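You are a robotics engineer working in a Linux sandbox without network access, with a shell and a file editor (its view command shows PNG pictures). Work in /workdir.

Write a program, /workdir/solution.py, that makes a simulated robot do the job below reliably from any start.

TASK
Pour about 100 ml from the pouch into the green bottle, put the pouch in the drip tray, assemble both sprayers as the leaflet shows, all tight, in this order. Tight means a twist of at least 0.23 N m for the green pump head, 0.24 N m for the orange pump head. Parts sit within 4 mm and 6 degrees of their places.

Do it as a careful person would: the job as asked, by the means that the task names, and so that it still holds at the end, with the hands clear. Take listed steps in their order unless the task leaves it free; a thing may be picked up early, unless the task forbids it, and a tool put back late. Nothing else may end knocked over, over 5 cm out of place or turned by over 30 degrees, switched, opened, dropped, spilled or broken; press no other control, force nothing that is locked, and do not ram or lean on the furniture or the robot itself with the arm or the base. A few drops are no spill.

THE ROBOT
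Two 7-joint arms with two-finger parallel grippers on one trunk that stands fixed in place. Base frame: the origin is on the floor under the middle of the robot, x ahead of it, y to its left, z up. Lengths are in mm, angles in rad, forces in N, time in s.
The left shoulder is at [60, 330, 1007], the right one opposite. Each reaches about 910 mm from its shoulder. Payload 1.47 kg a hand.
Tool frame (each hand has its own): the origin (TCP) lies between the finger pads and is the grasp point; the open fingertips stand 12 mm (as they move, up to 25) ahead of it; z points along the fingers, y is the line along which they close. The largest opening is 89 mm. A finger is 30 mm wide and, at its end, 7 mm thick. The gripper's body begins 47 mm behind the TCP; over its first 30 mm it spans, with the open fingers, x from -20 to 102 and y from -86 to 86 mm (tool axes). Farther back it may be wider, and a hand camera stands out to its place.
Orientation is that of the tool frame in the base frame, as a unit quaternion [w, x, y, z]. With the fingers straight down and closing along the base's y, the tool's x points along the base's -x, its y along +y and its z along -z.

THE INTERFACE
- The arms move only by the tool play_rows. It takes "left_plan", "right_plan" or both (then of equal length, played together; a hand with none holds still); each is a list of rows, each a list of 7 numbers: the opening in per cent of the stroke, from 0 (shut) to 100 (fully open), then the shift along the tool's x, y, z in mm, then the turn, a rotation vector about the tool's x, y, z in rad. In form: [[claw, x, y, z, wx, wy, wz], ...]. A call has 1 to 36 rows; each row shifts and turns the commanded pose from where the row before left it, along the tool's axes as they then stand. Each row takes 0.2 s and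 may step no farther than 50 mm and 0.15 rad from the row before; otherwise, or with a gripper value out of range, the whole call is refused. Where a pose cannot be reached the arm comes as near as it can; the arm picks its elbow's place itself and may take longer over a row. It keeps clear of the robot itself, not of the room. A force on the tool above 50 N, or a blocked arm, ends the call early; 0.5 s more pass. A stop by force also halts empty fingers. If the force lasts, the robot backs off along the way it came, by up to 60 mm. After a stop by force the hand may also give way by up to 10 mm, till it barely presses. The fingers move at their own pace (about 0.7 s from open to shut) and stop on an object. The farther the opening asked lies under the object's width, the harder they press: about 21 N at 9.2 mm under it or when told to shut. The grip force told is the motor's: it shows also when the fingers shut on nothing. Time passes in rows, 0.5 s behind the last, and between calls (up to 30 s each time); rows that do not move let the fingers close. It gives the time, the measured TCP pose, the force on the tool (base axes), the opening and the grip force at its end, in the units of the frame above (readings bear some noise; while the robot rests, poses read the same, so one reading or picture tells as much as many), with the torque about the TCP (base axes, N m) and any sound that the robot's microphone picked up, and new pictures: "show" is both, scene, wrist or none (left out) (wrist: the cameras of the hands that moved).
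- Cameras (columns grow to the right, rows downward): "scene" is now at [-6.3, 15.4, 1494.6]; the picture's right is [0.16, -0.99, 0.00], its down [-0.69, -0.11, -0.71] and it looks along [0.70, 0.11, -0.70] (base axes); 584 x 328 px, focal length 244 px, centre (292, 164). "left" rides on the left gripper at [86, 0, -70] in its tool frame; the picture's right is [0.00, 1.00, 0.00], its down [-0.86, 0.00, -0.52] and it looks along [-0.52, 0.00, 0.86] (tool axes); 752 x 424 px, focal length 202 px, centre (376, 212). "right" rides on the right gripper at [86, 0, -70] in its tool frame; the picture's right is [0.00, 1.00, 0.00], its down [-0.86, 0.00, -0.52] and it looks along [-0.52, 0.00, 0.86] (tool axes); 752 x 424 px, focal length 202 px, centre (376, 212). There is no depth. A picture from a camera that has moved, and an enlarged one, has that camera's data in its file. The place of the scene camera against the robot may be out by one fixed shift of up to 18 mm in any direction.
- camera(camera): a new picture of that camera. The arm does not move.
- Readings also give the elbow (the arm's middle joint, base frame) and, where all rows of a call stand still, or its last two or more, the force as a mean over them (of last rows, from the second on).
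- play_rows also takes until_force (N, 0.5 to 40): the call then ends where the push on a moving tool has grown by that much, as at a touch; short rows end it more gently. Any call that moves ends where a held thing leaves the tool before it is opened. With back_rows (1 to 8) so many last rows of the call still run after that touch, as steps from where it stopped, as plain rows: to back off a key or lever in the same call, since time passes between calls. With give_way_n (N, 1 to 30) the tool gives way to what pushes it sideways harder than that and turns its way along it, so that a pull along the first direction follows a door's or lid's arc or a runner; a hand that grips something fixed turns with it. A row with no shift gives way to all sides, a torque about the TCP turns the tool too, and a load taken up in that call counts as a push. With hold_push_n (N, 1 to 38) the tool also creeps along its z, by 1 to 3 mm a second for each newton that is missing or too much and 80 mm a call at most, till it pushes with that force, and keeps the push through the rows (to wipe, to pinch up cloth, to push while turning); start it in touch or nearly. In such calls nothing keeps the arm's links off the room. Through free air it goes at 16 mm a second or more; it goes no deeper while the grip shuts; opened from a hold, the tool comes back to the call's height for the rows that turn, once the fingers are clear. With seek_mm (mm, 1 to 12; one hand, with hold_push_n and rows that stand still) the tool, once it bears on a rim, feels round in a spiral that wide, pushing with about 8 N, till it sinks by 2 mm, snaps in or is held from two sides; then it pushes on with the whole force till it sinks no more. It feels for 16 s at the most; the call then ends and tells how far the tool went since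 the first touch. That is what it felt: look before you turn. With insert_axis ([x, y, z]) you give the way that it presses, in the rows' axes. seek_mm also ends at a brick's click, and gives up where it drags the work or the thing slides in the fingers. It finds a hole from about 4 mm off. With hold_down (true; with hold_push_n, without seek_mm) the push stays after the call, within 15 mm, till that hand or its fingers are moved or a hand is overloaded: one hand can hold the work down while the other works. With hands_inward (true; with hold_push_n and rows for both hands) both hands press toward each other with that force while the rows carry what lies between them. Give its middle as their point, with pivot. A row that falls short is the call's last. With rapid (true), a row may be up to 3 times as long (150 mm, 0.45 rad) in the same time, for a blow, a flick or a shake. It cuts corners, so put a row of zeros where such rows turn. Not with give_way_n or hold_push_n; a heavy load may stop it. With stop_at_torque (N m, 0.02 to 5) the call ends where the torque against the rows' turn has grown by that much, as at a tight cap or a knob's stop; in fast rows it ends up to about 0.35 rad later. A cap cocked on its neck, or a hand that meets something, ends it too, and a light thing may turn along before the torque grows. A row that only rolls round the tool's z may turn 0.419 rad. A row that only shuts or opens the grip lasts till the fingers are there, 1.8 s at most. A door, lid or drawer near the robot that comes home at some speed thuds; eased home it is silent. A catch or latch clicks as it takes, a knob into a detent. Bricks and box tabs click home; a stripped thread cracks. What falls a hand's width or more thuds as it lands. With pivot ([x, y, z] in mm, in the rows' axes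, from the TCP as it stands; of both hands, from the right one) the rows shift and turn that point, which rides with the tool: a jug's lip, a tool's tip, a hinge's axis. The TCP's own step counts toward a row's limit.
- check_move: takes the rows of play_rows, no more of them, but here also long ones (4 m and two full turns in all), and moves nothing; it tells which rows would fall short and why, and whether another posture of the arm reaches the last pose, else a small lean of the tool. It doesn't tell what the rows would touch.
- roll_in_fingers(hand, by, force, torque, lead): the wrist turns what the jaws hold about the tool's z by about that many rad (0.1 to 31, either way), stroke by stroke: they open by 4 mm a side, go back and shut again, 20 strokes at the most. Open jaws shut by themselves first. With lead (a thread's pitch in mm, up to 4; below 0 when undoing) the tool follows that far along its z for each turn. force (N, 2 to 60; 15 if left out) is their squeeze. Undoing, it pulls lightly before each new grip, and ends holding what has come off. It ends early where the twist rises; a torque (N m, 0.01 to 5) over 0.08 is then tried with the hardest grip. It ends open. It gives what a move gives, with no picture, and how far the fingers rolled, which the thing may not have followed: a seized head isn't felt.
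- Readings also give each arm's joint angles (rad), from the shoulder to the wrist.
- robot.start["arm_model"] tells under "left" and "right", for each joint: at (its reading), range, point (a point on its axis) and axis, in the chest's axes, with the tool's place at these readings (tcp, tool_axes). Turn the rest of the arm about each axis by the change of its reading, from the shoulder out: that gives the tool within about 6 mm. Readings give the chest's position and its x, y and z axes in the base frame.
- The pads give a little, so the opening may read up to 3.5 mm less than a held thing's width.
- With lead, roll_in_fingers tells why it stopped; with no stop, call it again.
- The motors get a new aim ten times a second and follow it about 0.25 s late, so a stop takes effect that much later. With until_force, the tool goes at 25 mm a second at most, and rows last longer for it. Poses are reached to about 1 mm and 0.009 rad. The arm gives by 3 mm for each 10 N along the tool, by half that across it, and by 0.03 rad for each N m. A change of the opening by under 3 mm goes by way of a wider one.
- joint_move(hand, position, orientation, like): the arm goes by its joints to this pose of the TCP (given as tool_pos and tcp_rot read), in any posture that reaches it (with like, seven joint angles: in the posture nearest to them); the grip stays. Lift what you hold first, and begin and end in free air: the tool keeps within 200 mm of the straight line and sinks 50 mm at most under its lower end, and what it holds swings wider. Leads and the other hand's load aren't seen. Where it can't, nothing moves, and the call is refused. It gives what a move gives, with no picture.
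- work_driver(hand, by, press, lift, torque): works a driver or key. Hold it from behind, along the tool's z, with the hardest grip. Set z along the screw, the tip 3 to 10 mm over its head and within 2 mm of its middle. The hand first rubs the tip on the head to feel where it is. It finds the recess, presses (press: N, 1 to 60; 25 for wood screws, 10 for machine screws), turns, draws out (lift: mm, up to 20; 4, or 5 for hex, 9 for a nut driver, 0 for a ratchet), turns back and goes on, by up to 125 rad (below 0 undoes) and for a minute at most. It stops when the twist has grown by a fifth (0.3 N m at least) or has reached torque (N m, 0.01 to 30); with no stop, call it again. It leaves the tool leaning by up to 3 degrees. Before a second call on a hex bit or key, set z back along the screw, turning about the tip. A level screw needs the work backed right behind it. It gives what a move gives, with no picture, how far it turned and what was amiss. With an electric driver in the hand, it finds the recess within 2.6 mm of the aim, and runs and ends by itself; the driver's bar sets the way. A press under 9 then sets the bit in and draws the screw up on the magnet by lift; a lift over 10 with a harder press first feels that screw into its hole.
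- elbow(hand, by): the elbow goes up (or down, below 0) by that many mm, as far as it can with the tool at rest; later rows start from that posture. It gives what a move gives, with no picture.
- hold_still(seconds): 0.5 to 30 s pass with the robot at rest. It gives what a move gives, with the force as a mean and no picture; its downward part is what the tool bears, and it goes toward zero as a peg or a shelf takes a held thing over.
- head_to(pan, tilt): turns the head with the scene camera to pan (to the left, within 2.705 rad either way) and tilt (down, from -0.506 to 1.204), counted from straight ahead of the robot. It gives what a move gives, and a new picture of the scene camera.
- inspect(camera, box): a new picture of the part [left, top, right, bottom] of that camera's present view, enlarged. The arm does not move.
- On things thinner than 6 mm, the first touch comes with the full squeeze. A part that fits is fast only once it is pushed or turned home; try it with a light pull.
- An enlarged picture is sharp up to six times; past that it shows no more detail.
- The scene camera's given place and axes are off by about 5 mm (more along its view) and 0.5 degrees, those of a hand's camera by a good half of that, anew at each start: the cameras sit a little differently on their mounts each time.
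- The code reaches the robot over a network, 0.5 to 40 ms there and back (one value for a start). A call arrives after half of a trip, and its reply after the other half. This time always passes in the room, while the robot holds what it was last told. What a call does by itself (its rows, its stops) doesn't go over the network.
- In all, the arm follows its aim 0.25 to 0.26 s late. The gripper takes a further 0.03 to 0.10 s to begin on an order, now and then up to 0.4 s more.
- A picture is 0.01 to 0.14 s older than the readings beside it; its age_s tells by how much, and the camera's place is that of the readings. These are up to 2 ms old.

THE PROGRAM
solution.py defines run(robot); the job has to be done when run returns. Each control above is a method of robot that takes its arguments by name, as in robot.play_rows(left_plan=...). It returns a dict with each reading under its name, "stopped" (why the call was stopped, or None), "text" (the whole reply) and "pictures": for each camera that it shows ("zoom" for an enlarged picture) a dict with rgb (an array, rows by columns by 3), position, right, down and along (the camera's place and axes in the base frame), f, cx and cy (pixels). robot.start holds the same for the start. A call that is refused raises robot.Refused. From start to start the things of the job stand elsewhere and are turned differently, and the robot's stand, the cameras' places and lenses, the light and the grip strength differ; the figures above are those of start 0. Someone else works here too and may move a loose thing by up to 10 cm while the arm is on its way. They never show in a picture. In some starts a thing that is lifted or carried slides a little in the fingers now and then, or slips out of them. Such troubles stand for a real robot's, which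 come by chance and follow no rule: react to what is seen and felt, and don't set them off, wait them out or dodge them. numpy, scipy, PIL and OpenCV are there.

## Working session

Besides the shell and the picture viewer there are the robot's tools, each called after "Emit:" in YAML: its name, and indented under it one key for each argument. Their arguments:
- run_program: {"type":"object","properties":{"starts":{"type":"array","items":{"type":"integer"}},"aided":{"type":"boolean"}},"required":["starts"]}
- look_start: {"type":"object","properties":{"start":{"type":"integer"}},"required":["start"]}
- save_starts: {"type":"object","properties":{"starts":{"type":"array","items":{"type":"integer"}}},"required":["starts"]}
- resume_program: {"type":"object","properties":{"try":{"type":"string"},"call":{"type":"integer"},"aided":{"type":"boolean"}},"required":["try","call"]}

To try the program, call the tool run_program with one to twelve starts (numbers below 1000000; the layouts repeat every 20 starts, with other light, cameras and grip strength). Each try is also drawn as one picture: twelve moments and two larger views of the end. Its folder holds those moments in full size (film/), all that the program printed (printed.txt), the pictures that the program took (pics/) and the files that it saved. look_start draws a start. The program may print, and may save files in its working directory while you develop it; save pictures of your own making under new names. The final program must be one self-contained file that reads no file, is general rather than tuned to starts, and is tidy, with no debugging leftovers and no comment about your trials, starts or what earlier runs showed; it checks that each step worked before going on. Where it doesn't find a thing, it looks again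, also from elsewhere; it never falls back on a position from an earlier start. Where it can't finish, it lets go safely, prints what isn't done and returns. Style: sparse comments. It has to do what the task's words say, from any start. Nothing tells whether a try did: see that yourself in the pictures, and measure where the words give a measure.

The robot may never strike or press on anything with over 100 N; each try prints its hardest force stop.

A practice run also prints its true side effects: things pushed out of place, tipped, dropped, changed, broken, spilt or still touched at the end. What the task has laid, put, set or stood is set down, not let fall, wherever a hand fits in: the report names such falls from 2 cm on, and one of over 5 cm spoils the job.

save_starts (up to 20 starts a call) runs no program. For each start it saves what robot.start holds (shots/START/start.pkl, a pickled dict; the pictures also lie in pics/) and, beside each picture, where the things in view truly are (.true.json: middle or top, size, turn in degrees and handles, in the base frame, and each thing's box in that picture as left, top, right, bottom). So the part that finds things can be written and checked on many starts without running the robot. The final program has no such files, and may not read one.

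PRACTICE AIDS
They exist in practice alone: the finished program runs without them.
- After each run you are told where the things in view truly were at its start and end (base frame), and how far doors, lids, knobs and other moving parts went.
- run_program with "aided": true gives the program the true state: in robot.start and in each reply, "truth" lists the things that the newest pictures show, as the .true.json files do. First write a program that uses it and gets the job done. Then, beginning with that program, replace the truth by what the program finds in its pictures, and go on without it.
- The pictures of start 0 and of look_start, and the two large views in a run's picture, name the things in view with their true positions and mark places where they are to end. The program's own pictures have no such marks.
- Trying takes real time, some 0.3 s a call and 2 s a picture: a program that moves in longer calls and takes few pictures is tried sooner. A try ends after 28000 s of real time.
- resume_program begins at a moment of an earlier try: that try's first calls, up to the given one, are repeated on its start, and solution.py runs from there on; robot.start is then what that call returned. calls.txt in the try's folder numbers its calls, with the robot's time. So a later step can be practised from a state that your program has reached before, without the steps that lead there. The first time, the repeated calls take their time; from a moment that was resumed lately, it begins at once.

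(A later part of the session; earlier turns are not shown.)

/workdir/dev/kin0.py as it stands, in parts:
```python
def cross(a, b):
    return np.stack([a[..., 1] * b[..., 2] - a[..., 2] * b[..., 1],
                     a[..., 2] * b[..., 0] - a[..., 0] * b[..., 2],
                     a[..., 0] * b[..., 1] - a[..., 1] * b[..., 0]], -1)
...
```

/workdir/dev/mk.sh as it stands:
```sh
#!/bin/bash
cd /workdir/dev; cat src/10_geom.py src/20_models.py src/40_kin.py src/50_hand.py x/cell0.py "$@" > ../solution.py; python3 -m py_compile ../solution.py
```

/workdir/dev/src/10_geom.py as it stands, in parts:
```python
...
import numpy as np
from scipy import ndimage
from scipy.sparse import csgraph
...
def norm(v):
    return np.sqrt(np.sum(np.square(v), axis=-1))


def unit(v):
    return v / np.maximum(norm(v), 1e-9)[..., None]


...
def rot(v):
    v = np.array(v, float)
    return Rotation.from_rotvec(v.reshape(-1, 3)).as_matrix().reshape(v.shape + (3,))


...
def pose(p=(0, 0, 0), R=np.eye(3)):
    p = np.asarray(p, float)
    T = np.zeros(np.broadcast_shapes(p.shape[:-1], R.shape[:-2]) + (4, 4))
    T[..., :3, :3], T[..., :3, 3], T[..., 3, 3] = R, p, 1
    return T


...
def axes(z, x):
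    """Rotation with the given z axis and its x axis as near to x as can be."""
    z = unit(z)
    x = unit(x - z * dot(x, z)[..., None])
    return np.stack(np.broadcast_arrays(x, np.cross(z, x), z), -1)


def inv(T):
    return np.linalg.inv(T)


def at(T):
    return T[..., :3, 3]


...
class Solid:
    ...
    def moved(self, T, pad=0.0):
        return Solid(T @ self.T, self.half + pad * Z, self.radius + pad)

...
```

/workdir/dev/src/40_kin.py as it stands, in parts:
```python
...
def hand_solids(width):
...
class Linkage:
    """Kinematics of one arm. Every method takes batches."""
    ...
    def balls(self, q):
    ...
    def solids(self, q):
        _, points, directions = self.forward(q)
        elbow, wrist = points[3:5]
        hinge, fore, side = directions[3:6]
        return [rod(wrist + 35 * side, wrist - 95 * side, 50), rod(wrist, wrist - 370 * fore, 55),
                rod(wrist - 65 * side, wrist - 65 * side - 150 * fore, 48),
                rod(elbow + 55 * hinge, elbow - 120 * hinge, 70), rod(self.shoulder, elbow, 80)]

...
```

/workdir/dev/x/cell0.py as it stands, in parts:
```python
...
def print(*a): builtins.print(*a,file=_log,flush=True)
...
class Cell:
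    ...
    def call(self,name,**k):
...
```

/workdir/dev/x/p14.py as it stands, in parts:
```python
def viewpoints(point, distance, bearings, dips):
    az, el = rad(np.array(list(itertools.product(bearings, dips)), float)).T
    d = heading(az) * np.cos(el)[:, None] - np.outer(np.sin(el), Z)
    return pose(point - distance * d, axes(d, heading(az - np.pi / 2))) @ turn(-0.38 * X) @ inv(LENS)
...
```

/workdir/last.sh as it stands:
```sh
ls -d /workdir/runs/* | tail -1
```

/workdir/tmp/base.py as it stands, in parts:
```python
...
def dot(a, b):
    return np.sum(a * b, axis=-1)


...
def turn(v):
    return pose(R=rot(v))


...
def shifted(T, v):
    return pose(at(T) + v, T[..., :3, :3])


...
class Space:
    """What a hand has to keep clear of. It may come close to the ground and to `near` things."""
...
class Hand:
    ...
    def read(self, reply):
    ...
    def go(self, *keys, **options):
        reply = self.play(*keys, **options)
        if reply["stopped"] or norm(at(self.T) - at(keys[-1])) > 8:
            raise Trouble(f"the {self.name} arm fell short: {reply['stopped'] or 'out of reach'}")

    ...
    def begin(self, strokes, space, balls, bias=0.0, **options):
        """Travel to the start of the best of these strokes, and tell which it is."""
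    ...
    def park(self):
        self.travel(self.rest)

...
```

Emit:
run_program:
  starts: [21,22,26,33,37,38,39]
  aided: true

```text
start 21: the program ran to its end; ended at 270 s after 171 calls; force stops 0; side effects: none; picture: runs/042_start21/film.png
truly, at the start (base frame, mm): pouch middle [698.0, 378.0, 874.0], turned 85.0 degrees; green bottle middle [775.0, 120.0, 824.0], turned -78.0 degrees; spray drip top [800.0, 300.0, 753.0], turned -90.0 degrees; bottle holder middle [653.0, 31.0, 768.0], turned -89.0 degrees; dip tube middle [710.0, -244.0, 848.0], turned -90.0 degrees; orange bottle middle [607.0, -307.0, 824.0], turned 68.0 degrees; dip tube middle [710.0, -296.0, 848.0], turned -90.0 degrees; green pump head middle [571.0, 539.0, 757.0], turned -166.0 degrees; green trigger lever middle [507.0, 71.0, 747.0], turned -95.0 degrees; green nozzle middle [694.0, 270.0, 757.0], turned 97.0 degrees; green sprayer hood middle [581.0, 254.0, 761.0], turned -105.0 degrees; orange pump head middle [641.0, -392.0, 775.0], turned 97.0 degrees; orange trigger lever middle [498.0, 221.0, 747.0], turned 93.0 degrees; orange nozzle middle [577.0, -57.0, 757.0], turned -18.0 degrees; orange sprayer hood middle [499.0, -306.0, 752.0], turned -87.0 degrees
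truly, at the end (base frame, mm): pouch middle [698.0, 378.0, 874.0], turned 85.0 degrees; green bottle middle [775.0, 120.0, 824.0], turned -78.0 degrees; spray drip top [800.0, 300.0, 753.0], turned -90.0 degrees; bottle holder middle [653.0, 31.0, 768.0], turned -89.0 degrees; dip tube middle [710.0, -244.0, 848.0], turned -90.0 degrees; orange bottle middle [607.0, -307.0, 824.0], turned 68.0 degrees; dip tube middle [710.0, -296.0, 848.0], turned -90.0 degrees; green pump head middle [571.0, 539.0, 757.0], turned -166.0 degrees; green trigger lever middle [507.0, 71.0, 747.0], turned -95.0 degrees; green nozzle middle [694.0, 270.0, 757.0], turned 97.0 degrees; green sprayer hood middle [581.0, 254.0, 761.0], turned -105.0 degrees; orange pump head middle [641.0, -392.0, 775.0], turned 97.0 degrees; orange trigger lever middle [498.0, 221.0, 747.0], turned 93.0 degrees; orange nozzle middle [577.0, -57.0, 757.0], turned -18.0 degrees; orange sprayer hood middle [499.0, -306.0, 752.0], turned -87.0 degrees; drip tray middle [800.0, 300.0, 755.0], turned -90.0 degrees

start 22: the program ran to its end; ended at 261 s after 167 calls; force stops 0; side effects: none; picture: runs/042_start22/film.png
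truly, at the start (base frame, mm): pouch middle [612.0, 417.0, 868.0], turned -6.0 degrees; green bottle middle [703.0, 161.0, 824.0], turned -116.0 degrees; spray drip top [807.0, 203.0, 753.0], turned -91.0 degrees; bottle holder middle [681.0, -47.0, 768.0], turned 82.0 degrees; dip tube middle [712.0, -341.0, 848.0], turned -91.0 degrees; orange bottle middle [796.0, -157.0, 824.0], turned 15.0 degrees; dip tube middle [711.0, -393.0, 848.0], turned -91.0 degrees; green pump head middle [588.0, 208.0, 775.0], turned 37.0 degrees; green trigger lever middle [529.0, 9.0, 756.0], turned 135.0 degrees; green sprayer hood middle [607.0, 283.0, 761.0], turned 21.0 degrees; orange pump head middle [530.0, -350.0, 775.0], turned -176.0 degrees; orange trigger lever middle [584.0, -57.0, 756.0], turned 92.0 degrees; orange nozzle middle [493.0, -401.0, 748.0], turned -121.0 degrees; orange sprayer hood middle [768.0, -242.0, 761.0], turned 88.0 degrees
truly, at the end (base frame, mm): pouch middle [612.0, 417.0, 868.0], turned -6.0 degrees; green bottle middle [703.0, 161.0, 824.0], turned -116.0 degrees; spray drip top [807.0, 203.0, 753.0], turned -91.0 degrees; bottle holder middle [681.0, -47.0, 768.0], turned 82.0 degrees; dip tube middle [712.0, -341.0, 848.0], turned -91.0 degrees; orange bottle middle [796.0, -157.0, 824.0], turned 15.0 degrees; dip tube middle [711.0, -393.0, 848.0], turned -91.0 degrees; green pump head middle [588.0, 208.0, 775.0], turned 37.0 degrees; green trigger lever middle [529.0, 9.0, 756.0], turned 135.0 degrees; green nozzle middle [804.0, 41.0, 757.0], turned -151.0 degrees; green sprayer hood middle [607.0, 283.0, 761.0], turned 21.0 degrees; orange pump head middle [530.0, -350.0, 775.0], turned -176.0 degrees; orange trigger lever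 middle [584.0, -57.0, 756.0], turned 92.0 degrees; orange nozzle middle [493.0, -401.0, 748.0], turned -121.0 degrees; orange sprayer hood middle [768.0, -242.0, 761.0], turned 88.0 degrees

start 26: the program ran to its end; ended at 278 s after 169 calls; force stops 0; side effects: none; picture: runs/042_start26/film.png
truly, at the start (base frame, mm): pouch middle [697.0, 390.0, 874.0], turned -91.0 degrees; green bottle middle [533.0, 216.0, 824.0], turned -116.0 degrees; spray drip top [789.0, 215.0, 753.0], turned 89.0 degrees; bottle holder middle [689.0, -23.0, 768.0], turned -90.0 degrees; dip tube middle [709.0, -297.0, 848.0], turned -90.0 degrees; orange bottle middle [731.0, -436.0, 824.0], turned -24.0 degrees; dip tube middle [709.0, -349.0, 848.0], turned -90.0 degrees; green pump head middle [504.0, -13.0, 771.0], turned 16.0 degrees; green trigger lever middle [791.0, -39.0, 756.0], turned -75.0 degrees; green nozzle middle [550.0, 447.0, 748.0], turned 26.0 degrees; green sprayer hood middle [596.0, 45.0, 761.0], turned 81.0 degrees; orange pump head middle [680.0, -207.0, 775.0], turned -116.0 degrees; orange trigger lever middle [807.0, -265.0, 756.0], turned 120.0 degrees; orange nozzle middle [669.0, -426.0, 757.0], turned -76.0 degrees; orange sprayer hood middle [543.0, -469.0, 760.0], turned 140.0 degrees
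truly, at the end (base frame, mm): pouch middle [697.0, 390.0, 874.0], turned -91.0 degrees; green bottle middle [533.0, 216.0, 824.0], turned -116.0 degrees; spray drip top [789.0, 215.0, 753.0], turned 89.0 degrees; bottle holder middle [689.0, -23.0, 768.0], turned -90.0 degrees; dip tube middle [709.0, -297.0, 848.0], turned -90.0 degrees; orange bottle middle [731.0, -436.0, 824.0], turned -24.0 degrees; dip tube middle [709.0, -349.0, 848.0], turned -90.0 degrees; green pump head middle [504.0, -13.0, 771.0], turned 16.0 degrees; green trigger lever middle [791.0, -39.0, 756.0], turned -75.0 degrees; green nozzle middle [550.0, 447.0, 748.0], turned 26.0 degrees; green sprayer hood middle [596.0, 45.0, 761.0], turned 81.0 degrees; orange pump head middle [680.0, -207.0, 775.0], turned -116.0 degrees; orange trigger lever middle [807.0, -265.0, 756.0], turned 120.0 degrees; orange nozzle middle [669.0, -426.0, 757.0], turned -76.0 degrees; orange sprayer hood middle [543.0, -469.0, 760.0], turned 140.0 degrees; drip tray middle [789.0, 215.0, 755.0], turned 89.0 degrees

start 33: the program ran to its end; ended at 284 s after 178 calls; force stops 0; side effects: none; picture: runs/042_start33/film.png
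truly, at the start (base frame, mm): pouch middle [568.0, 281.0, 874.0], turned 160.0 degrees; green bottle middle [551.0, -113.0, 824.0], turned -17.0 degrees; spray drip top [769.0, 197.0, 753.0], turned 43.0 degrees; bottle holder middle [767.0, -84.0, 768.0], turned 71.0 degrees; dip tube middle [710.0, -344.0, 848.0], turned -90.0 degrees; orange bottle middle [549.0, -493.0, 824.0], turned 67.0 degrees; dip tube middle [710.0, -396.0, 848.0], turned -90.0 degrees; green pump head middle [648.0, 5.0, 775.0], turned 12.0 degrees; green trigger lever middle [527.0, 100.0, 756.0], turned 53.0 degrees; green nozzle middle [664.0, -54.0, 757.0], turned -12.0 degrees; green sprayer hood middle [514.0, 7.0, 760.0], turned -23.0 degrees; orange pump head middle [602.0, -296.0, 775.0], turned 162.0 degrees; orange nozzle middle [569.0, -50.0, 757.0], turned -112.0 degrees; orange sprayer hood middle [760.0, -484.0, 761.0], turned -30.0 degrees
truly, at the end (base frame, mm): pouch middle [568.0, 281.0, 874.0], turned 160.0 degrees; green bottle middle [551.0, -113.0, 824.0], turned -17.0 degrees; spray drip top [769.0, 197.0, 753.0], turned 43.0 degrees; bottle holder middle [767.0, -84.0, 768.0], turned 71.0 degrees; dip tube middle [710.0, -344.0, 848.0], turned -90.0 degrees; orange bottle middle [549.0, -493.0, 824.0], turned 67.0 degrees; dip tube middle [710.0, -396.0, 848.0], turned -90.0 degrees; green pump head middle [648.0, 5.0, 775.0], turned 12.0 degrees; green trigger lever middle [527.0, 100.0, 756.0], turned 53.0 degrees; green nozzle middle [664.0, -54.0, 757.0], turned -12.0 degrees; green sprayer hood middle [514.0, 7.0, 760.0], turned -23.0 degrees; orange pump head middle [602.0, -296.0, 775.0], turned 162.0 degrees; orange trigger lever middle [775.0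, -263.0, 756.0], turned 178.0 degrees; orange nozzle middle [569.0, -50.0, 757.0], turned -112.0 degrees; orange sprayer hood middle [760.0, -484.0, 761.0], turned -30.0 degrees; sprayer board middle [690.0, -70.0, 744.0], turned -90.0 degrees

start 37: the program ran to its end; ended at 265 s after 163 calls; force stops 0; side effects: none; picture: runs/042_start37/film.png
truly, at the start (base frame, mm): pouch middle [685.0, 240.0, 874.0], turned 90.0 degrees; green bottle middle [576.0, 22.0, 824.0], turned -20.0 degrees; spray drip top [800.0, 200.0, 753.0], turned -90.0 degrees; bottle holder middle [746.0, -123.0, 768.0], turned 31.0 degrees; dip tube middle [710.0, -344.0, 848.0], turned -90.0 degrees; orange bottle middle [739.0, -282.0, 824.0], turned 88.0 degrees; dip tube middle [710.0, -396.0, 848.0], turned -90.0 degrees; green pump head middle [550.0, 91.0, 775.0], turned 89.0 degrees; green trigger lever middle [591.0, 313.0, 756.0], turned 4.0 degrees; green nozzle middle [490.0, -34.0, 749.0], turned -111.0 degrees; green sprayer hood middle [537.0, 364.0, 761.0], turned 37.0 degrees; orange pump head middle [634.0, -321.0, 775.0], turned -161.0 degrees; orange trigger lever middle [536.0, -90.0, 756.0], turned 167.0 degrees; orange nozzle middle [542.0, -377.0, 757.0], turned 9.0 degrees; orange sprayer hood middle [535.0, -234.0, 761.0], turned -126.0 degrees
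truly, at the end (base frame, mm): pouch middle [685.0, 240.0, 874.0], turned 90.0 degrees; green bottle middle [576.0, 22.0, 824.0], turned -20.0 degrees; spray drip top [800.0, 200.0, 753.0], turned -90.0 degrees; bottle holder middle [746.0, -123.0, 768.0], turned 31.0 degrees; dip tube middle [710.0, -344.0, 848.0], turned -90.0 degrees; orange bottle middle [739.0, -282.0, 824.0], turned 88.0 degrees; dip tube middle [710.0, -396.0, 848.0], turned -90.0 degrees; green pump head middle [550.0, 91.0, 775.0], turned 89.0 degrees; green trigger lever middle [591.0, 313.0, 756.0], turned 4.0 degrees; green nozzle middle [490.0, -34.0, 749.0], turned -111.0 degrees; green sprayer hood middle [537.0, 364.0, 761.0], turned 37.0 degrees; orange pump head middle [634.0, -321.0, 775.0], turned -161.0 degrees; orange trigger lever middle [536.0, -90.0, 756.0], turned 168.0 degrees; orange nozzle middle [634.0, -383.0, 757.0], turned 11.0 degrees; orange sprayer hood middle [535.0, -234.0, 761.0], turned -126.0 degrees; drip tray middle [800.0, 200.0, 755.0], turned -90.0 degrees

start 38: the program ran to its end; ended at 266 s after 163 calls; force stops 0; side effects: none; picture: runs/042_start38/film.png
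truly, at the start (base frame, mm): pouch middle [689.0, 353.0, 874.0], turned -100.0 degrees; green bottle middle [679.0, 223.0, 824.0], turned 87.0 degrees; spray drip top [802.0, 198.0, 753.0], turned 92.0 degrees; bottle holder middle [690.0, 30.0, 768.0], turned -90.0 degrees; dip tube middle [710.0, -244.0, 848.0], turned -90.0 degrees; orange bottle middle [784.0, 8.0, 824.0], turned 160.0 degrees; dip tube middle [710.0, -296.0, 848.0], turned -90.0 degrees; green pump head middle [586.0, 130.0, 775.0], turned -52.0 degrees; green trigger lever middle [504.0, 148.0, 750.0], turned 117.0 degrees; green nozzle middle [488.0, 45.0, 748.0], turned -63.0 degrees; green sprayer hood middle [595.0, 244.0, 761.0], turned -59.0 degrees; orange pump head middle [619.0, -166.0, 775.0], turned 154.0 degrees; orange trigger lever middle [731.0, -141.0, 756.0], turned -74.0 degrees; orange nozzle middle [485.0, -93.0, 748.0], turned 105.0 degrees; orange sprayer hood middle [740.0, -388.0, 761.0], turned 133.0 degrees
truly, at the end (base frame, mm): pouch middle [689.0, 353.0, 874.0], turned -100.0 degrees; green bottle middle [679.0, 223.0, 824.0], turned 87.0 degrees; spray drip top [802.0, 198.0, 753.0], turned 92.0 degrees; bottle holder middle [690.0, 30.0, 768.0], turned -90.0 degrees; dip tube middle [710.0, -244.0, 848.0], turned -90.0 degrees; orange bottle middle [784.0, 8.0, 824.0], turned 160.0 degrees; dip tube middle [710.0, -296.0, 848.0], turned -90.0 degrees; green pump head middle [586.0, 130.0, 775.0], turned -52.0 degrees; green trigger lever middle [504.0, 148.0, 750.0], turned 117.0 degrees; green nozzle middle [488.0, 45.0, 748.0], turned -63.0 degrees; green sprayer hood middle [595.0, 244.0, 761.0], turned -59.0 degrees; orange pump head middle [619.0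, -166.0, 775.0], turned 154.0 degrees; orange trigger lever middle [731.0, -141.0, 756.0], turned -74.0 degrees; orange nozzle middle [485.0, -93.0, 748.0], turned 105.0 degrees; orange sprayer hood middle [740.0, -388.0, 761.0], turned 133.0 degrees

start 39: the program ran to its end; ended at 262 s after 165 calls; force stops 0; side effects: none; picture: runs/042_start39/film.png
truly, at the start (base frame, mm): pouch middle [682.0, 233.0, 874.0], turned -62.0 degrees; green bottle middle [799.0, 1.0, 824.0], turned -5.0 degrees; bottle holder middle [690.0, 30.0, 768.0], turned -90.0 degrees; dip tube middle [710.0, -244.0, 848.0], turned -90.0 degrees; orange bottle middle [546.0, 3.0, 824.0], turned -154.0 degrees; dip tube middle [710.0, -296.0, 848.0], turned -90.0 degrees; green pump head middle [637.0, 491.0, 770.0], turned -46.0 degrees; green trigger lever middle [567.0, 133.0, 756.0], turned -75.0 degrees; green nozzle middle [497.0, 153.0, 748.0], turned -116.0 degrees; green sprayer hood middle [539.0, 391.0, 761.0], turned 128.0 degrees; orange pump head middle [557.0, -183.0, 775.0], turned 82.0 degrees; orange trigger lever middle [499.0, -193.0, 747.0], turned 80.0 degrees; orange sprayer hood middle [523.0, -386.0, 761.0], turned 156.0 degrees
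truly, at the end (base frame, mm): pouch middle [682.0, 233.0, 874.0], turned -62.0 degrees; green bottle middle [799.0, 1.0, 824.0], turned -5.0 degrees; spray drip top [800.0, 300.0, 753.0], turned -90.0 degrees; bottle holder middle [690.0, 30.0, 768.0], turned -90.0 degrees; dip tube middle [710.0, -244.0, 848.0], turned -90.0 degrees; orange bottle middle [546.0, 3.0, 824.0], turned -154.0 degrees; dip tube middle [710.0, -296.0, 848.0], turned -90.0 degrees; green pump head middle [637.0, 491.0, 770.0], turned -46.0 degrees; green trigger lever middle [567.0, 133.0, 756.0], turned -75.0 degrees; green nozzle middle [497.0, 153.0, 748.0], turned -116.0 degrees; green sprayer hood middle [539.0, 391.0, 761.0], turned 128.0 degrees; orange pump head middle [557.0, -183.0, 775.0], turned 82.0 degrees; orange trigger lever middle [499.0, -193.0, 747.0], turned 80.0 degrees; orange nozzle middle [796.0, -272.0, 757.0], turned -175.0 degrees; orange sprayer hood middle [523.0, -386.0, 761.0], turned 156.0 degrees; drip tray middle [800.0, 300.0, 755.0], turned -90.0 degrees
```

```bash
cd /workdir; grep == runs/042*/log.txt | grep -v "{" | cut -c1-200; mkdir -p data; for d in runs/041_start* runs/042_start*; do cp $d/data.pkl data/${d##*start}.pkl; done; ls data
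```

```text
21.pkl
22.pkl
26.pkl
30.pkl
33.pkl
37.pkl
38.pkl
39.pkl
```

```bash
cd /workdir/dev; sed -i 's/^from scipy import ndimage$/from scipy import ndimage, optimize/' src/10_geom.py; cat > src/30_views.py <<'E'


# ---------------------------------------------------------------- pictures

class View:
    """A picture from a hand's camera, with the solids that may hide things in it."""

    def __init__(self, picture, hand, screens):
        self.rgb = np.ascontiguousarray(picture["rgb"], np.uint8)
        self.given = pose(picture["position"], axes(np.array(picture["along"]), np.array(picture["right"])))
        self.f, self.centre = picture["f"], np.array([picture["cx"], picture["cy"]]) - 0.5
        self.size = np.array(self.rgb.shape[1::-1])
        self.hand, self.screens = hand, screens

    @property
    def T(self):
        return self.given @ self.hand.mount

    def project(self, points):
        T = self.T
        d = (points - at(T)) @ T[:3, :3]
        return self.centre + self.f * d[..., :2] / np.maximum(d[..., 2:], 1)

    def rays(self, pixels):
        d = (pixels - self.centre) / self.f
        return unit(np.concatenate([d, np.ones_like(d[..., :1])], -1)) @ self.T[:3, :3].T


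def calibrate(views, hands):
    """Find how each camera sits on its mount, from details that several pictures share."""
    sift, matcher = cv2.SIFT_create(900, contrastThreshold=0.02), cv2.BFMatcher()
    details = [(view, *sift.detectAndCompute(cv2.cvtColor(view.rgb, cv2.COLOR_RGB2GRAY), None))
               for view in views]
    pairs = []
    for (a, spots_a, keys_a), (b, spots_b, keys_b) in itertools.combinations(details, 2):
        if min(len(spots_a), len(spots_b)) > 5:
            same = [spots_a[m.queryIdx].pt + spots_b[m.trainIdx].pt
                    for m, n in matcher.knnMatch(keys_a, keys_b, 2) if m.distance < 0.7 * n.distance]
            if len(same) > 5:
                pairs.append((a, b, np.array(same) - 0.25))

    def misses(offsets):
        for hand, offset in zip(hands, offsets.reshape(-1, 6)):
            hand.mount = pose(offset[:3], rot(offset[3:] / 500))
        out = [offsets / 8]
        for a, b, pixels in pairs:
            u, v, base = a.rays(pixels[:, :2]), b.rays(pixels[:, 2:]), at(b.T) - at(a.T)
            out.append(np.cross(u, v) @ base / np.hypot(norm(np.cross(base, v)) / a.f,
                                                        norm(np.cross(base, u)) / b.f))
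        return np.concatenate(out)

    offsets = np.zeros(6 * len(hands))
    for pixels in (3, 0.6):
        r = optimize.least_squares(misses, offsets, loss="cauchy", f_scale=pixels, xtol=1e-3)
        offsets = r.x
    misses(offsets)
    return r
E
cat > load.py <<'E'
import pickle,glob,time,sys
src=''.join(open(f).read() for f in sorted(glob.glob('/workdir/dev/src/[1-4]*.py')))
exec(compile(src,'src','exec'))
np.set_printoptions(precision=2,suppress=True,linewidth=200)
class H:
    def __init__(s,n): s.name=n; s.mount=np.eye(4)
s0=pickle.load(open('/workdir/shots/0/start.pkl','rb'))
LINK={n:Linkage(s0['arm_model'][n],s0['chest position']) for n in('left','right')}
ALL=(21,22,26,30,33,37,38,39)
def load(n,mounts=True):
    out,truth=pickle.load(open(f'/workdir/data/{n}.pkl','rb')); hands={k:H(k) for k in('left','right')}; V=[]
    for o in out:
        p=dict(o['pic']); p['rgb']=cv2.imdecode(p['rgb'],1)
        scr=[x for k,(T,q,w) in o['state'].items() for x in [s.moved(T) for s in hand_solids(w)][:3 if k==o['hand'] else 99]+(LINK[k].solids(q) if k!=o['hand'] else [])]
        v=View(p,hands[o['hand']],scr); v.tag=o['tag']; V.append(v)
    if mounts:
        for h,m in zip(hands.values(),pickle.load(open(f'/workdir/data/m{n}.pk','rb'))): h.mount=m
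    return V,list(hands.values()),truth
E
cat > t_cal.py <<'E'
from load import *
for n in ALL:
    V,hands,truth=load(n,False)
    if n==37: V=[v for v in V if v.tag!='orange nozzle']
    S=[v for v in V if v.tag=='survey']
    t=time.process_time(); r=calibrate(S,hands); t=time.process_time()-t
    cov=np.linalg.inv(r.jac.T@r.jac)
    print(n,len(S),len(r.fun),'med',np.median(abs(r.fun)).round(2),'cpu',round(t,1),r.x,'\n   sd',np.sqrt(np.diag(cov))*.35)
    a=r.x
    r=calibrate(S+[v for v in V if v.tag!='survey'][::2],hands); print('   all',len(r.fun),np.median(abs(r.fun)).round(2),'diff',a-r.x)
    pickle.dump([h.mount for h in hands],open(f'/workdir/data/m{n}.pk','wb'))
E
timeout 550 python3 t_cal.py
```

```text
21 16 3546 med 0.96 cpu 12.7 [ 2.14  1.16 -0.46  2.52  3.47  1.29  2.53  2.94 -5.89 -1.45 -5.38  0.1 ] 
   sd [0.13 0.16 0.24 0.18 0.15 0.12 0.23 0.26 0.25 0.28 0.21 0.18]
   all 9190 23.19 diff [-2.73  1.51  0.79  1.73  2.25  1.84 -8.09 -0.54  0.16 -1.77  6.25  3.1 ]
22 16 2007 med 1.11 cpu 7.1 [ 0.25 -2.34 -5.07 -4.68 -1.33  0.18 -0.09 -0.43  0.19  2.   -0.09  0.38] 
   sd [0.04 0.37 0.34 0.39 0.13 0.27 0.02 0.25 0.29 0.27 0.07 0.14]
   all 5740 33.69 diff [ 0.   -0.5  -0.67 -0.94 -1.06  0.47  0.01  0.08 -1.    0.19  0.09  0.44]
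26 16 2957 med 1.0 cpu 7.4 [ 0.12  1.45 -2.88 -1.14  0.51 -0.7   0.95  0.21  4.7   1.84  0.77 -1.9 ] 
   sd [0.15 0.17 0.26 0.22 0.15 0.16 0.13 0.24 0.25 0.25 0.12 0.14]
   all 8139 41.79 diff [ 0.14 -1.06 -1.32 -1.38 -0.05 -0.66  0.32  1.65  0.4   1.79 -0.12  0.35]
30 16 2478 med 7.78 cpu 8.1 [-0.59 -0.65 -9.34 -0.55  1.46  2.56  4.06  0.47 -1.75 -4.78 -1.69  2.45] 
   sd [0.21 0.21 0.25 0.22 0.17 0.18 0.26 0.29 0.27 0.3  0.25 0.23]
   all 7094 33.43 diff [-0.2  -0.12 -0.64 -0.23  0.03  0.27 -5.47  1.76  0.54  1.02  5.23  0.31]
33 16 3254 med 1.85 cpu 11.7 [-1.3  -0.01 -0.98 -0.94  2.14 -0.41 -1.35  2.48 -3.83 -0.3  -1.47 -2.31] 
   sd [0.18 0.24 0.25 0.25 0.17 0.18 0.15 0.22 0.24 0.23 0.13 0.14]
   all 9426 34.02 diff [-0.8  -0.08 -0.56  0.36  0.61  0.76  0.46  0.68 -0.53  0.64 -0.22 -0.13]
37 16 3202 med 4.5 cpu 8.3 [ 0.53  5.49  3.05  2.09 -3.64  1.44  0.27  1.22 -7.24 -2.17  2.07  2.43] 
   sd [0.01 0.22 0.26 0.28 0.06 0.12 0.19 0.26 0.24 0.28 0.16 0.14]
   all 9494 50.96 diff [ 3.07  1.72  0.69  1.85 -3.33  0.32  0.21 -0.59 -0.7  -0.68 -0.03  0.28]
38 16 2606 med 1.07 cpu 8.8 [ 0.21  1.02  5.41 -3.83 -0.63  1.59 -0.21  0.18 -4.36  0.84  0.23 -0.55] 
   sd [0.13 0.16 0.22 0.2  0.16 0.14 0.22 0.26 0.25 0.28 0.21 0.16]
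   all 7233 40.45 diff [-0.3   0.04 -0.2   0.11  0.37  0.19 -1.3   2.57  1.03  2.66  1.01  0.16]
39 16 2067 med 0.9 cpu 10.3 [ 1.89  2.6   5.68 -0.62  2.92  2.58  1.35 -1.67  4.62 -0.44 -1.9  -3.06] 
   sd [0.03 0.22 0.32 0.26 0.07 0.15 0.03 0.28 0.29 0.33 0.09 0.19]
   all 9011 49.27 diff [-0.11  0.64 -0.36  0.55 -0.05 -0.56  0.67 -0.51 -0.9  -0.11 -0.32 -0.61]
```

```bash
cd /workdir/dev; python3 - <<'E'
s=open('src/30_views.py').read()
a=s.index('def calibrate')
s=s[:a]+'''def mismatch(a, b, pixels):
    """By how many pixels the rays through matched points of two views miss each other."""
    u, v, base = a.rays(pixels[:, :2]), b.rays(pixels[:, 2:]), at(b.T) - at(a.T)
    return np.cross(u, v) @ base / np.hypot(norm(np.cross(base, v)) / a.f, norm(np.cross(base, u)) / b.f)


def calibrate(views, hands):
    """Find how each camera sits on its mount, from details that several pictures share."""
    sift, matcher = cv2.SIFT_create(900, contrastThreshold=0.02), cv2.BFMatcher()
    details = [(view, *sift.detectAndCompute(cv2.cvtColor(view.rgb, cv2.COLOR_RGB2GRAY), None))
               for view in views]
    pairs = []
    for (a, spots_a, keys_a), (b, spots_b, keys_b) in itertools.combinations(details, 2):
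        if min(len(spots_a), len(spots_b)) > 5 and norm(at(a.T) - at(b.T)) > 80:
            same = np.reshape([spots_a[m.queryIdx].pt + spots_b[m.trainIdx].pt
                               for m, n in matcher.knnMatch(keys_a, keys_b, 2)
                               if m.distance < 0.7 * n.distance], (-1, 4)) - 0.25
            sound = np.abs(mismatch(a, b, same)) < 0.025 * min(a.f, b.f)
            if sound.sum() > max(8, len(same) / 2):
                pairs.append((a, b, same[sound]))

    def misses(offsets):
        for hand, offset in zip(hands, offsets.reshape(-1, 6)):
            hand.mount = pose(offset[:3], rot(offset[3:] / 500))
        return np.concatenate([offsets / 15] + [mismatch(*pair) for pair in pairs])

    offsets = np.zeros(6 * len(hands))
    for pixels in (3, 0.6):
        r = optimize.least_squares(misses, offsets, loss="cauchy", f_scale=pixels, xtol=1e-3)
        offsets = r.x
    misses(offsets)
    return r
'''
open('src/30_views.py','w').write(s)
E
timeout 550 python3 t_cal.py
```

```text
21 16 1509 med 0.28 cpu 4.5 [ 2.74  1.09 -1.05  2.33  3.18  0.37  5.53  1.85 -6.56 -1.86 -7.5  -1.88] 
   sd [0.22 0.19 0.31 0.21 0.18 0.21 0.26 0.26 0.3  0.26 0.2  0.25]
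   all 2525 0.32 diff [-1.72 -0.24 -1.15 -0.07  1.07  0.63  0.62 -1.2  -0.86 -0.98 -0.19 -0.42]
22 16 925 med 0.29 cpu 3.9 [-1.46 -0.25 -3.58 -1.58 -0.11  3.2   1.35 -0.86  0.11  1.73 -1.5   0.22] 
   sd [0.57 0.53 0.55 0.54 0.45 0.48 0.35 0.42 0.47 0.42 0.29 0.21]
   all 1498 0.33 diff [-0.03  0.2  -0.15  0.86 -1.32  2.75 -0.02 -0.27 -1.72 -0.23  0.13  0.52]
26 16 1177 med 0.22 cpu 4.7 [-1.15  2.21 -3.85 -0.    0.73 -0.4   1.99 -1.21  2.74  0.56  0.45 -2.07] 
   sd [0.32 0.33 0.35 0.36 0.23 0.29 0.31 0.33 0.37 0.33 0.22 0.24]
   all 1618 0.27 diff [-0.56 -0.46 -1.59 -0.45  0.04 -0.62  1.4   0.06 -1.09  0.32 -0.6  -0.  ]
30 16 843 med 0.18 cpu 2.6 [-0.17 -0.42 -9.29 -0.37  0.97  2.46  4.48  0.3  -2.08 -4.79 -2.14  2.15] 
   sd [0.25 0.25 0.3  0.27 0.22 0.24 0.38 0.41 0.35 0.42 0.35 0.33]
   all 1720 0.26 diff [ 0.2   0.2  -0.89  0.24 -0.49  0.42  0.12 -0.72 -0.89 -0.66 -0.08 -0.6 ]
33 16 1217 med 0.2 cpu 3.5 [-2.59 -0.64 -1.53 -1.22  3.2   0.37 -1.58  2.7  -4.15 -0.17 -1.25 -2.02] 
   sd [0.34 0.26 0.32 0.29 0.26 0.3  0.27 0.26 0.31 0.26 0.2  0.26]
   all 2172 0.23 diff [-2.52 -0.73 -0.66  0.09  1.9   1.8   0.2   0.98 -0.38  0.94  0.03  0.06]
37 16 1109 med 0.24 cpu 4.8 [-2.66  4.84  3.34  1.59  0.01  1.72  0.07  1.46 -5.73 -1.99  2.22  2.32] 
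   sd [0.31 0.22 0.28 0.3  0.29 0.23 0.26 0.33 0.28 0.35 0.21 0.19]
   all 1698 0.28 diff [-0.04  0.9   0.84  1.05  0.2   0.45  0.42 -0.12  0.66 -0.18 -0.37  0.02]
38 16 989 med 0.21 cpu 4.9 [ 0.37  0.9   5.25 -4.   -0.92  1.47  0.39 -0.55 -4.75  0.31  0.16 -1.07] 
   sd [0.24 0.19 0.3  0.24 0.21 0.23 0.37 0.38 0.32 0.41 0.34 0.28]
   all 1387 0.22 diff [-0.28 -0.02 -0.05  0.03  0.15  0.12 -0.38  0.99  0.17  1.11  0.44 -0.04]
39 16 881 med 0.23 cpu 4.2 [ 2.07  3.03  5.83 -0.12  2.84  2.49  1.72 -2.23  4.4  -0.8  -2.06 -3.84] 
   sd [0.3  0.27 0.44 0.3  0.25 0.21 0.46 0.43 0.41 0.49 0.4  0.31]
   all 2063 0.21 diff [-0.38  0.52 -0.07  0.53  0.3  -0.35  0.97 -0.54 -0.5   0.12 -0.37 -1.62]
```

```bash
cd /workdir/dev; sed -i 's/^    return r$/    r.pairs = pairs\n    return r/' src/30_views.py; cat > t_cal2.py <<'E'
from load import *
for n in (21,33,39):
    V,hands,truth=load(n,False)
    r=calibrate(V,hands); pairs=[(a,b,p[abs(mismatch(a,b,p))<3]) for a,b,p in r.pairs]
    used=list({id(v):v for a,b,_ in pairs for v in (a,b)}.values()); f0={id(v):v.f for v in used}; g0={id(v):v.given for v in used}
    def cost(e): return np.log1p((e/.4)**2).mean().round(3), np.median(abs(e)).round(3)
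    def res(x,mode):
        for hand,o in zip(hands,x[:12].reshape(-1,6)): hand.mount=pose(o[:3],rot(o[3:]/500))
        for i,v in enumerate(used):
            k=hands.index(v.hand); v.f=f0[id(v)]*(1+(x[12+k]/500 if mode==1 else 0)); v.given=g0[id(v)]@turn(x[12+3*i:15+3*i]/500) if mode==2 else g0[id(v)]
        def und(v,p):
            if mode!=1: return p
            d=(p-v.centre)/v.f; return v.centre+v.f*d*(1+x[14+hands.index(v.hand)]/500*dot(d,d))[:,None]
        return np.concatenate([x/15]+[mismatch(a,b,np.c_[und(a,p[:,:2]),und(b,p[:,2:])]) for a,b,p in pairs])
    for mode,k in ((0,0),(1,4),(2,3*len(used))):
        q=optimize.least_squares(lambda x:np.r_[res(x,mode),x[12:]*(mode==2)*.5],np.r_[r.x,np.zeros(k)],loss='cauchy',f_scale=.6,xtol=1e-3,max_nfev=12)
        print(n,mode,cost(res(q.x,mode)[len(q.x):]),q.x[:16 if mode==1 else 12],q.x[12:].reshape(-1,3).std(0) if mode==2 else '')
E
timeout 550 python3 t_cal2.py
```

```text
21 0 (np.float64(0.821), np.float64(0.327)) [ 4.44  0.99 -0.15  1.92  2.27 -0.06  5.23  3.41 -4.65 -0.04 -7.49 -1.79] 
21 1 (np.float64(0.788), np.float64(0.313)) [ 4.6   1.09 -1.09  2.16  2.09 -0.17  5.55  2.79 -3.73 -0.85 -7.75 -1.6   2.53 -2.6   1.92 -0.42] 
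21 2 (np.float64(0.463), np.float64(0.148)) [ 3.67  0.39  1.56  0.91  2.18  1.12  2.93  2.2  -3.7  -1.81 -6.05 -0.94] [0.73 0.62 0.62]
33 0 (np.float64(0.582), np.float64(0.201)) [-0.3   0.04 -0.87 -1.42  1.4  -1.54 -2.38  1.67 -3.89 -1.28 -0.85 -1.92] 
33 1 (np.float64(0.572), np.float64(0.193)) [-0.28 -0.27  0.07 -1.82  1.38 -1.5  -2.47  1.2  -2.78 -1.83 -0.76 -1.8  -0.87 -0.92  0.46  0.77] 
33 2 (np.float64(0.5), np.float64(0.154)) [-1.01 -0.41 -0.71 -1.76  2.01 -0.98 -2.24  1.69 -2.81 -0.58 -0.93 -2.71] [0.36 0.35 0.3 ]
39 0 (np.float64(0.577), np.float64(0.195)) [ 2.5   2.4   5.7  -0.82  2.33  2.88  0.66 -1.6   4.76 -0.77 -1.53 -2.35] 
39 1 (np.float64(0.574), np.float64(0.195)) [ 2.47  2.48  5.34 -0.74  2.35  2.86  0.32 -2.33  6.99 -1.68 -1.17 -2.29 -0.01 -2.87 -0.5   0.73] 
39 2 (np.float64(0.49), np.float64(0.149)) [ 2.45  2.19  6.03 -0.92  2.31  3.05  0.14 -1.21  5.21 -0.28 -1.04 -2.72] [0.33 0.27 0.35]
```

```bash
cd /workdir/dev; sed -n '1,4p' x/p14.py > x/p15.py; cat >> x/p15.py <<'E'
def run(robot):
    c=Cell(robot); L,R=c.hands; L.park(); R.park()
    P=np.array([986,0,880.])
    for az,el in ((0,30),(-20,30),(-30,40),(-10,45),(-15,25)):
        L.begin(viewpoints(P,450,[az],[el])[:,None],Space(L),L.balls()); ref=None; out=[]
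        for w in (0,0,.5,0,.5,2,-1,0,.5):
            if w>0: c.call('hold_still',seconds=w)
            if w<0: L.go(shifted(L.aim,40*Z)); L.go(shifted(L.aim,-40*Z))
            p=c.call('inspect',camera='left',box=[313.33,100.,438.67,170.67])['pictures']['zoom']; g=cv2.cvtColor(np.asarray(p['rgb']),cv2.COLOR_RGB2GRAY).astype(np.float32)
            d=P-p['position']; uv=p['f']*np.array([d@p['right'],d@p['down']])/(d@p['along'])
            out.append((w,g,uv,p.get('age_s')))
        for w,g,uv,a in out: print('==',az,w,a,'image',np.array(cv2.phaseCorrelate(out[5][1],g)[0]),'pose',uv-out[5][2])
E
./mk.sh x/p15.py
```

```text
(no output)
```

Emit:
run_program:
  starts: [21]
  aided: true

```text
start 21: the program ran to its end; ended at 65 s after 85 calls; force stops 0; side effects: none; picture: runs/043_start21/film.png
truly, at the start (base frame, mm): pouch middle [698.0, 378.0, 874.0], turned 85.0 degrees; green bottle middle [775.0, 120.0, 824.0], turned -78.0 degrees; spray drip top [800.0, 300.0, 753.0], turned -90.0 degrees; bottle holder middle [653.0, 31.0, 768.0], turned -89.0 degrees; dip tube middle [710.0, -244.0, 848.0], turned -90.0 degrees; orange bottle middle [607.0, -307.0, 824.0], turned 68.0 degrees; dip tube middle [710.0, -296.0, 848.0], turned -90.0 degrees; green pump head middle [571.0, 539.0, 757.0], turned -166.0 degrees; green trigger lever middle [507.0, 71.0, 747.0], turned -95.0 degrees; green nozzle middle [694.0, 270.0, 757.0], turned 97.0 degrees; green sprayer hood middle [581.0, 254.0, 761.0], turned -105.0 degrees; orange pump head middle [641.0, -392.0, 775.0], turned 97.0 degrees; orange trigger lever middle [498.0, 221.0, 747.0], turned 93.0 degrees; orange nozzle middle [577.0, -57.0, 757.0], turned -18.0 degrees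; orange sprayer hood middle [499.0, -306.0, 752.0], turned -87.0 degrees
truly, at the end (base frame, mm): pouch middle [698.0, 378.0, 874.0], turned 85.0 degrees; green bottle middle [775.0, 120.0, 824.0], turned -78.0 degrees; spray drip top [800.0, 300.0, 753.0], turned -90.0 degrees; bottle holder middle [653.0, 31.0, 768.0], turned -89.0 degrees; dip tube middle [710.0, -244.0, 848.0], turned -90.0 degrees; orange bottle middle [607.0, -307.0, 824.0], turned 68.0 degrees; dip tube middle [710.0, -296.0, 848.0], turned -90.0 degrees; green pump head middle [571.0, 539.0, 757.0], turned -166.0 degrees; green trigger lever middle [507.0, 71.0, 747.0], turned -95.0 degrees; green nozzle middle [694.0, 270.0, 757.0], turned 97.0 degrees; green sprayer hood middle [581.0, 254.0, 761.0], turned -105.0 degrees; orange pump head middle [641.0, -392.0, 775.0], turned 97.0 degrees; orange trigger lever middle [498.0, 221.0, 747.0], turned 93.0 degrees; orange nozzle middle [577.0, -57.0, 757.0], turned -18.0 degrees; orange sprayer hood middle [499.0, -306.0, 752.0], turned -87.0 degrees; sprayer board middle [690.0, 30.0, 744.0], turned -90.0 degrees
```

```bash
cd /workdir; grep == $(./last.sh)/log.txt | head -36
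```

```text
== 0 0 0.113 image [-0.56  3.46] pose [0.58 2.19]
== 0 0 0.11 image [-0.21  3.5 ] pose [0.89 1.01]
== 0 0.5 0.116 image [-0.02  0.05] pose [-0.07  0.  ]
== 0 0 0.102 image [-0.03  0.03] pose [-0.07  0.  ]
== 0 0.5 0.095 image [-0.06 -0.05] pose [0. 0.]
== 0 2 0.095 image [-0.  0.] pose [0. 0.]
== 0 -1 0.113 image [-4.87  2.01] pose [-4.43  1.58]
== 0 0 0.099 image [-3.94  0.48] pose [-4.43  1.58]
== 0 0.5 0.116 image [-2.13  0.27] pose [-3.89  2.31]
== -20 0 0.121 image [-6.29 -9.33] pose [-4.46  1.25]
== -20 0 0.108 image [-7.81 -4.06] pose [-2.85  0.67]
== -20 0.5 0.124 image [ 0.01 -0.29] pose [ 0.11 -0.47]
== -20 0 0.111 image [ 0.02 -0.27] pose [ 0.11 -0.47]
== -20 0.5 0.127 image [-0.11 -0.01] pose [0. 0.]
== -20 2 0.104 image [0. 0.] pose [0. 0.]
== -20 -1 0.107 image [8.09 7.65] pose [6.57 4.99]
== -20 0 0.127 image [8.09 7.65] pose [6.61 4.  ]
== -20 0.5 0.1 image [6.17 0.99] pose [5.8  0.81]
== -30 0 0.107 image [-1.17  1.52] pose [-2.08  2.1 ]
== -30 0 0.103 image [-1.83  1.61] pose [-1.95  2.03]
== -30 0.5 0.12 image [-0.03 -0.05] pose [-0.09  0.  ]
== -30 0 0.106 image [-0.03 -0.04] pose [-0.09  0.  ]
== -30 0.5 0.122 image [-0.04  0.01] pose [-0.09  0.08]
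== -30 2 0.109 image [ 0. -0.] pose [0. 0.]
== -30 -1 0.126 image [-2.26  0.54] pose [-2.9  -3.56]
== -30 0 0.113 image [-2.74 -1.35] pose [-3.15 -3.55]
== -30 0.5 0.096 image [-3.67 -4.98] pose [-2.64 -3.98]
== -10 0 0.111 image [-0.11  1.84] pose [-0.34  1.07]
== -10 0 0.108 image [-0.39  1.62] pose [-0.34  1.03]
== -10 0.5 0.124 image [-0.09 -0.11] pose [ 0.   -0.31]
== -10 0 0.101 image [-0.1  -0.11] pose [ 0.   -0.31]
== -10 0.5 0.117 image [-0.01  0.01] pose [-0.    0.04]
== -10 2 0.127 image [-0. -0.] pose [0. 0.]
== -10 -1 0.111 image [0.14 7.08] pose [0.16 6.08]
== -10 0 0.121 image [0.14 7.08] pose [0.16 6.08]
== -10 0.5 0.114 image [-0.36  5.12] pose [-0.1   4.98]
```

```bash
cd /workdir/dev; cat > t_col.py <<'E'
from load import *
tiles=[]
for n in ALL:
    V,hands,truth=load(n)
    for h in hands:
        I=np.concatenate([cv2.GaussianBlur(v.rgb,(0,0),1).reshape(-1,3)[::3] for v in V if v.hand is h]).astype(np.float32)
        L=np.log(I+12); a=L[:,0]-L[:,1]; b=L[:,1]-L[:,2]
        ia=np.clip(((a+2)*80).astype(int),0,279); ib=np.clip(((2-b)*80).astype(int),0,239); k=ib*280+ia
        c=np.bincount(k,minlength=240*280); col=np.stack([np.bincount(k,I[:,j],240*280) for j in range(3)],1)/np.maximum(c,1)[:,None]
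        col=col/np.maximum(col.max(1,keepdims=True),1)*np.clip(np.log10(c+1)/3.5,0,1)[:,None]**2*255
        t=col.reshape(240,280,3).astype(np.uint8); t[::40,::4]=120; t[::4,::40]=120; t[160,:]=160; t[:,160]=160
        cv2.putText(t,f'{n}{h.name[0]}',(3,14),0,.5,(255,255,0)); tiles.append(t)
cv2.imwrite('/workdir/tmp/m.png',np.vstack([np.hstack(tiles[i:i+4]) for i in range(0,16,4)])[...,::-1])
E
python3 t_col.py
```

```text
(no output)
```

View /workdir/tmp/m.png

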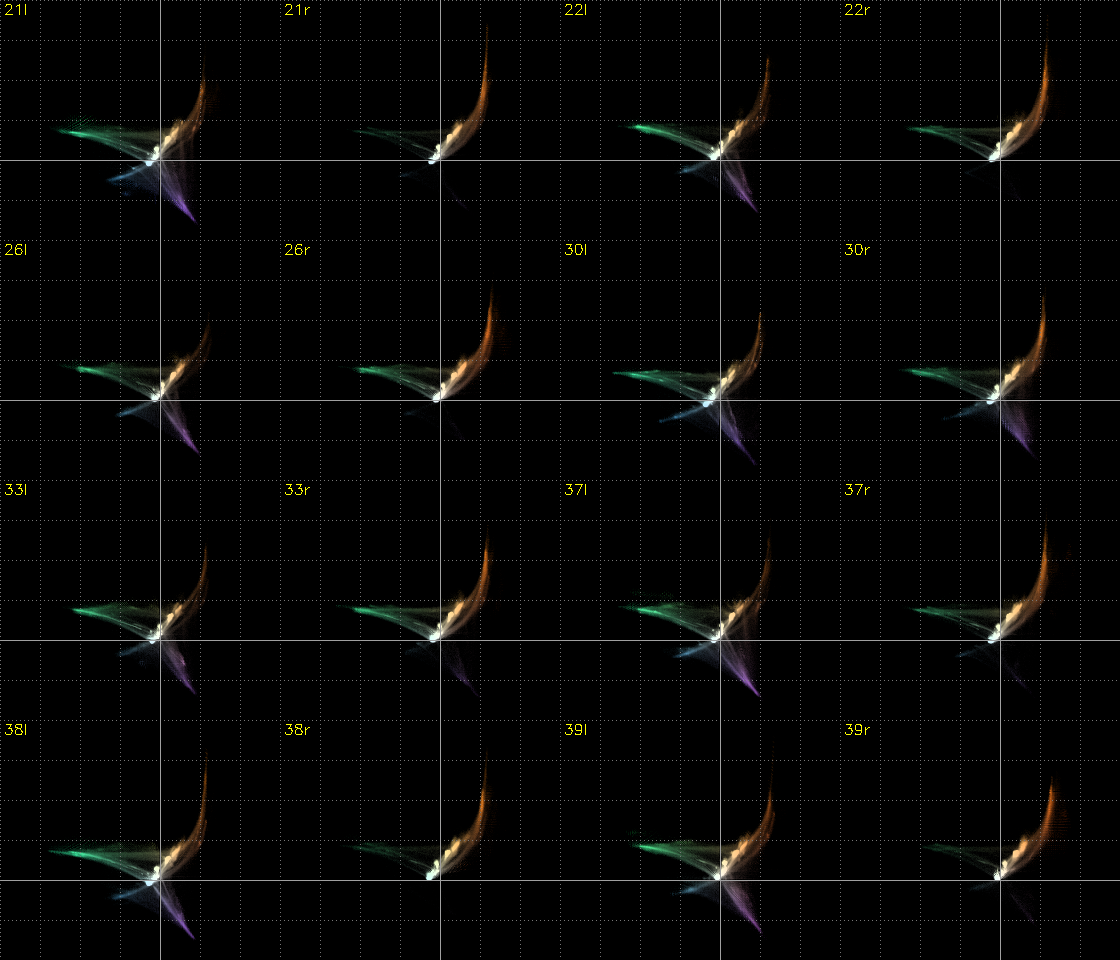

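```bash
cd /workdir/dev; cat > t_mask.py <<'E'
from load import *
n=int(sys.argv[1]); V,hands,truth=load(n); tiles=[]
for v in [v for v in V if v.tag!='survey'][::int(sys.argv[2])]:
    I=cv2.GaussianBlur(v.rgb.astype(np.float32),(0,0),.8); L=np.log(I+12); a=L[...,0]-L[...,1]; b=L[...,1]-L[...,2]
    o=v.rgb.copy(); neutral=(abs(a+.04)<.13)&(abs(b-.04)<.13)
    for m,c in (((a<-.38)&(b>.08),(255,0,255)),(a+b>1.02,(0,0,255)),((b+.35*a<-.17)|((b<-.08)&(a>.05)),(255,255,0)),(neutral&(I[...,1]>125),(255,0,0))):
        m=m.astype(np.uint8); o[cv2.morphologyEx(m,cv2.MORPH_GRADIENT,np.ones((3,3)))>0]=c
    tiles.append(cv2.resize(o[:,140:612],None,fx=.52,fy=.52,interpolation=cv2.INTER_AREA))
tiles+=[tiles[0]*0]*5
cv2.imwrite('/workdir/tmp/m.png',np.vstack([np.hstack(tiles[i:i+5]) for i in range(0,len(tiles)-5,5)])[...,::-1])
for n in ALL:
    V,hands,truth=load(n); c=np.array([690,truth['green tube']['centre'][1]+300,749.]); P=c+np.random.uniform(-1,1,(4000,3))*[150,400,0]; o=[]
    for v in V:
        uv=v.project(P).astype(int); uv=uv[((uv>0)&(uv<v.size)).all(1)]
        if len(uv)>150: o.append((v.hand.name=='left',np.median(v.rgb[uv[:,1],uv[:,0],1])))
    o=np.array(o); print(n,np.percentile(o[o[:,0]==1,1],[0,25,50,75,100]),np.percentile(o[o[:,0]==0,1],[0,25,50,75,100]))
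E
python3 t_mask.py 30 2
```

```text
21 [ 77.    84.25  88.5   94.   100.  ] [ 74.    87.    89.    97.25 104.  ]
22 [63. 81. 86. 90. 93.] [ 63.  89.  94. 100. 111.]
26 [61.   75.75 78.5  80.25 83.  ] [47.   73.5  77.   86.25 95.  ]
30 [ 74.    93.75  95.    97.75 105.  ] [64. 79. 84. 87. 93.]
33 [66.   82.75 90.   93.   99.  ] [ 49.5   77.75  81.    83.   104.  ]
37 [ 62.    89.75  94.    99.   123.  ] [ 65.    84.25  88.5   94.75 104.  ]
38 [65. 81. 84. 89. 99.] [62.   77.   81.   85.75 94.  ]
39 [60. 73. 78. 81. 92.] [38. 65. 71. 72. 82.]
```

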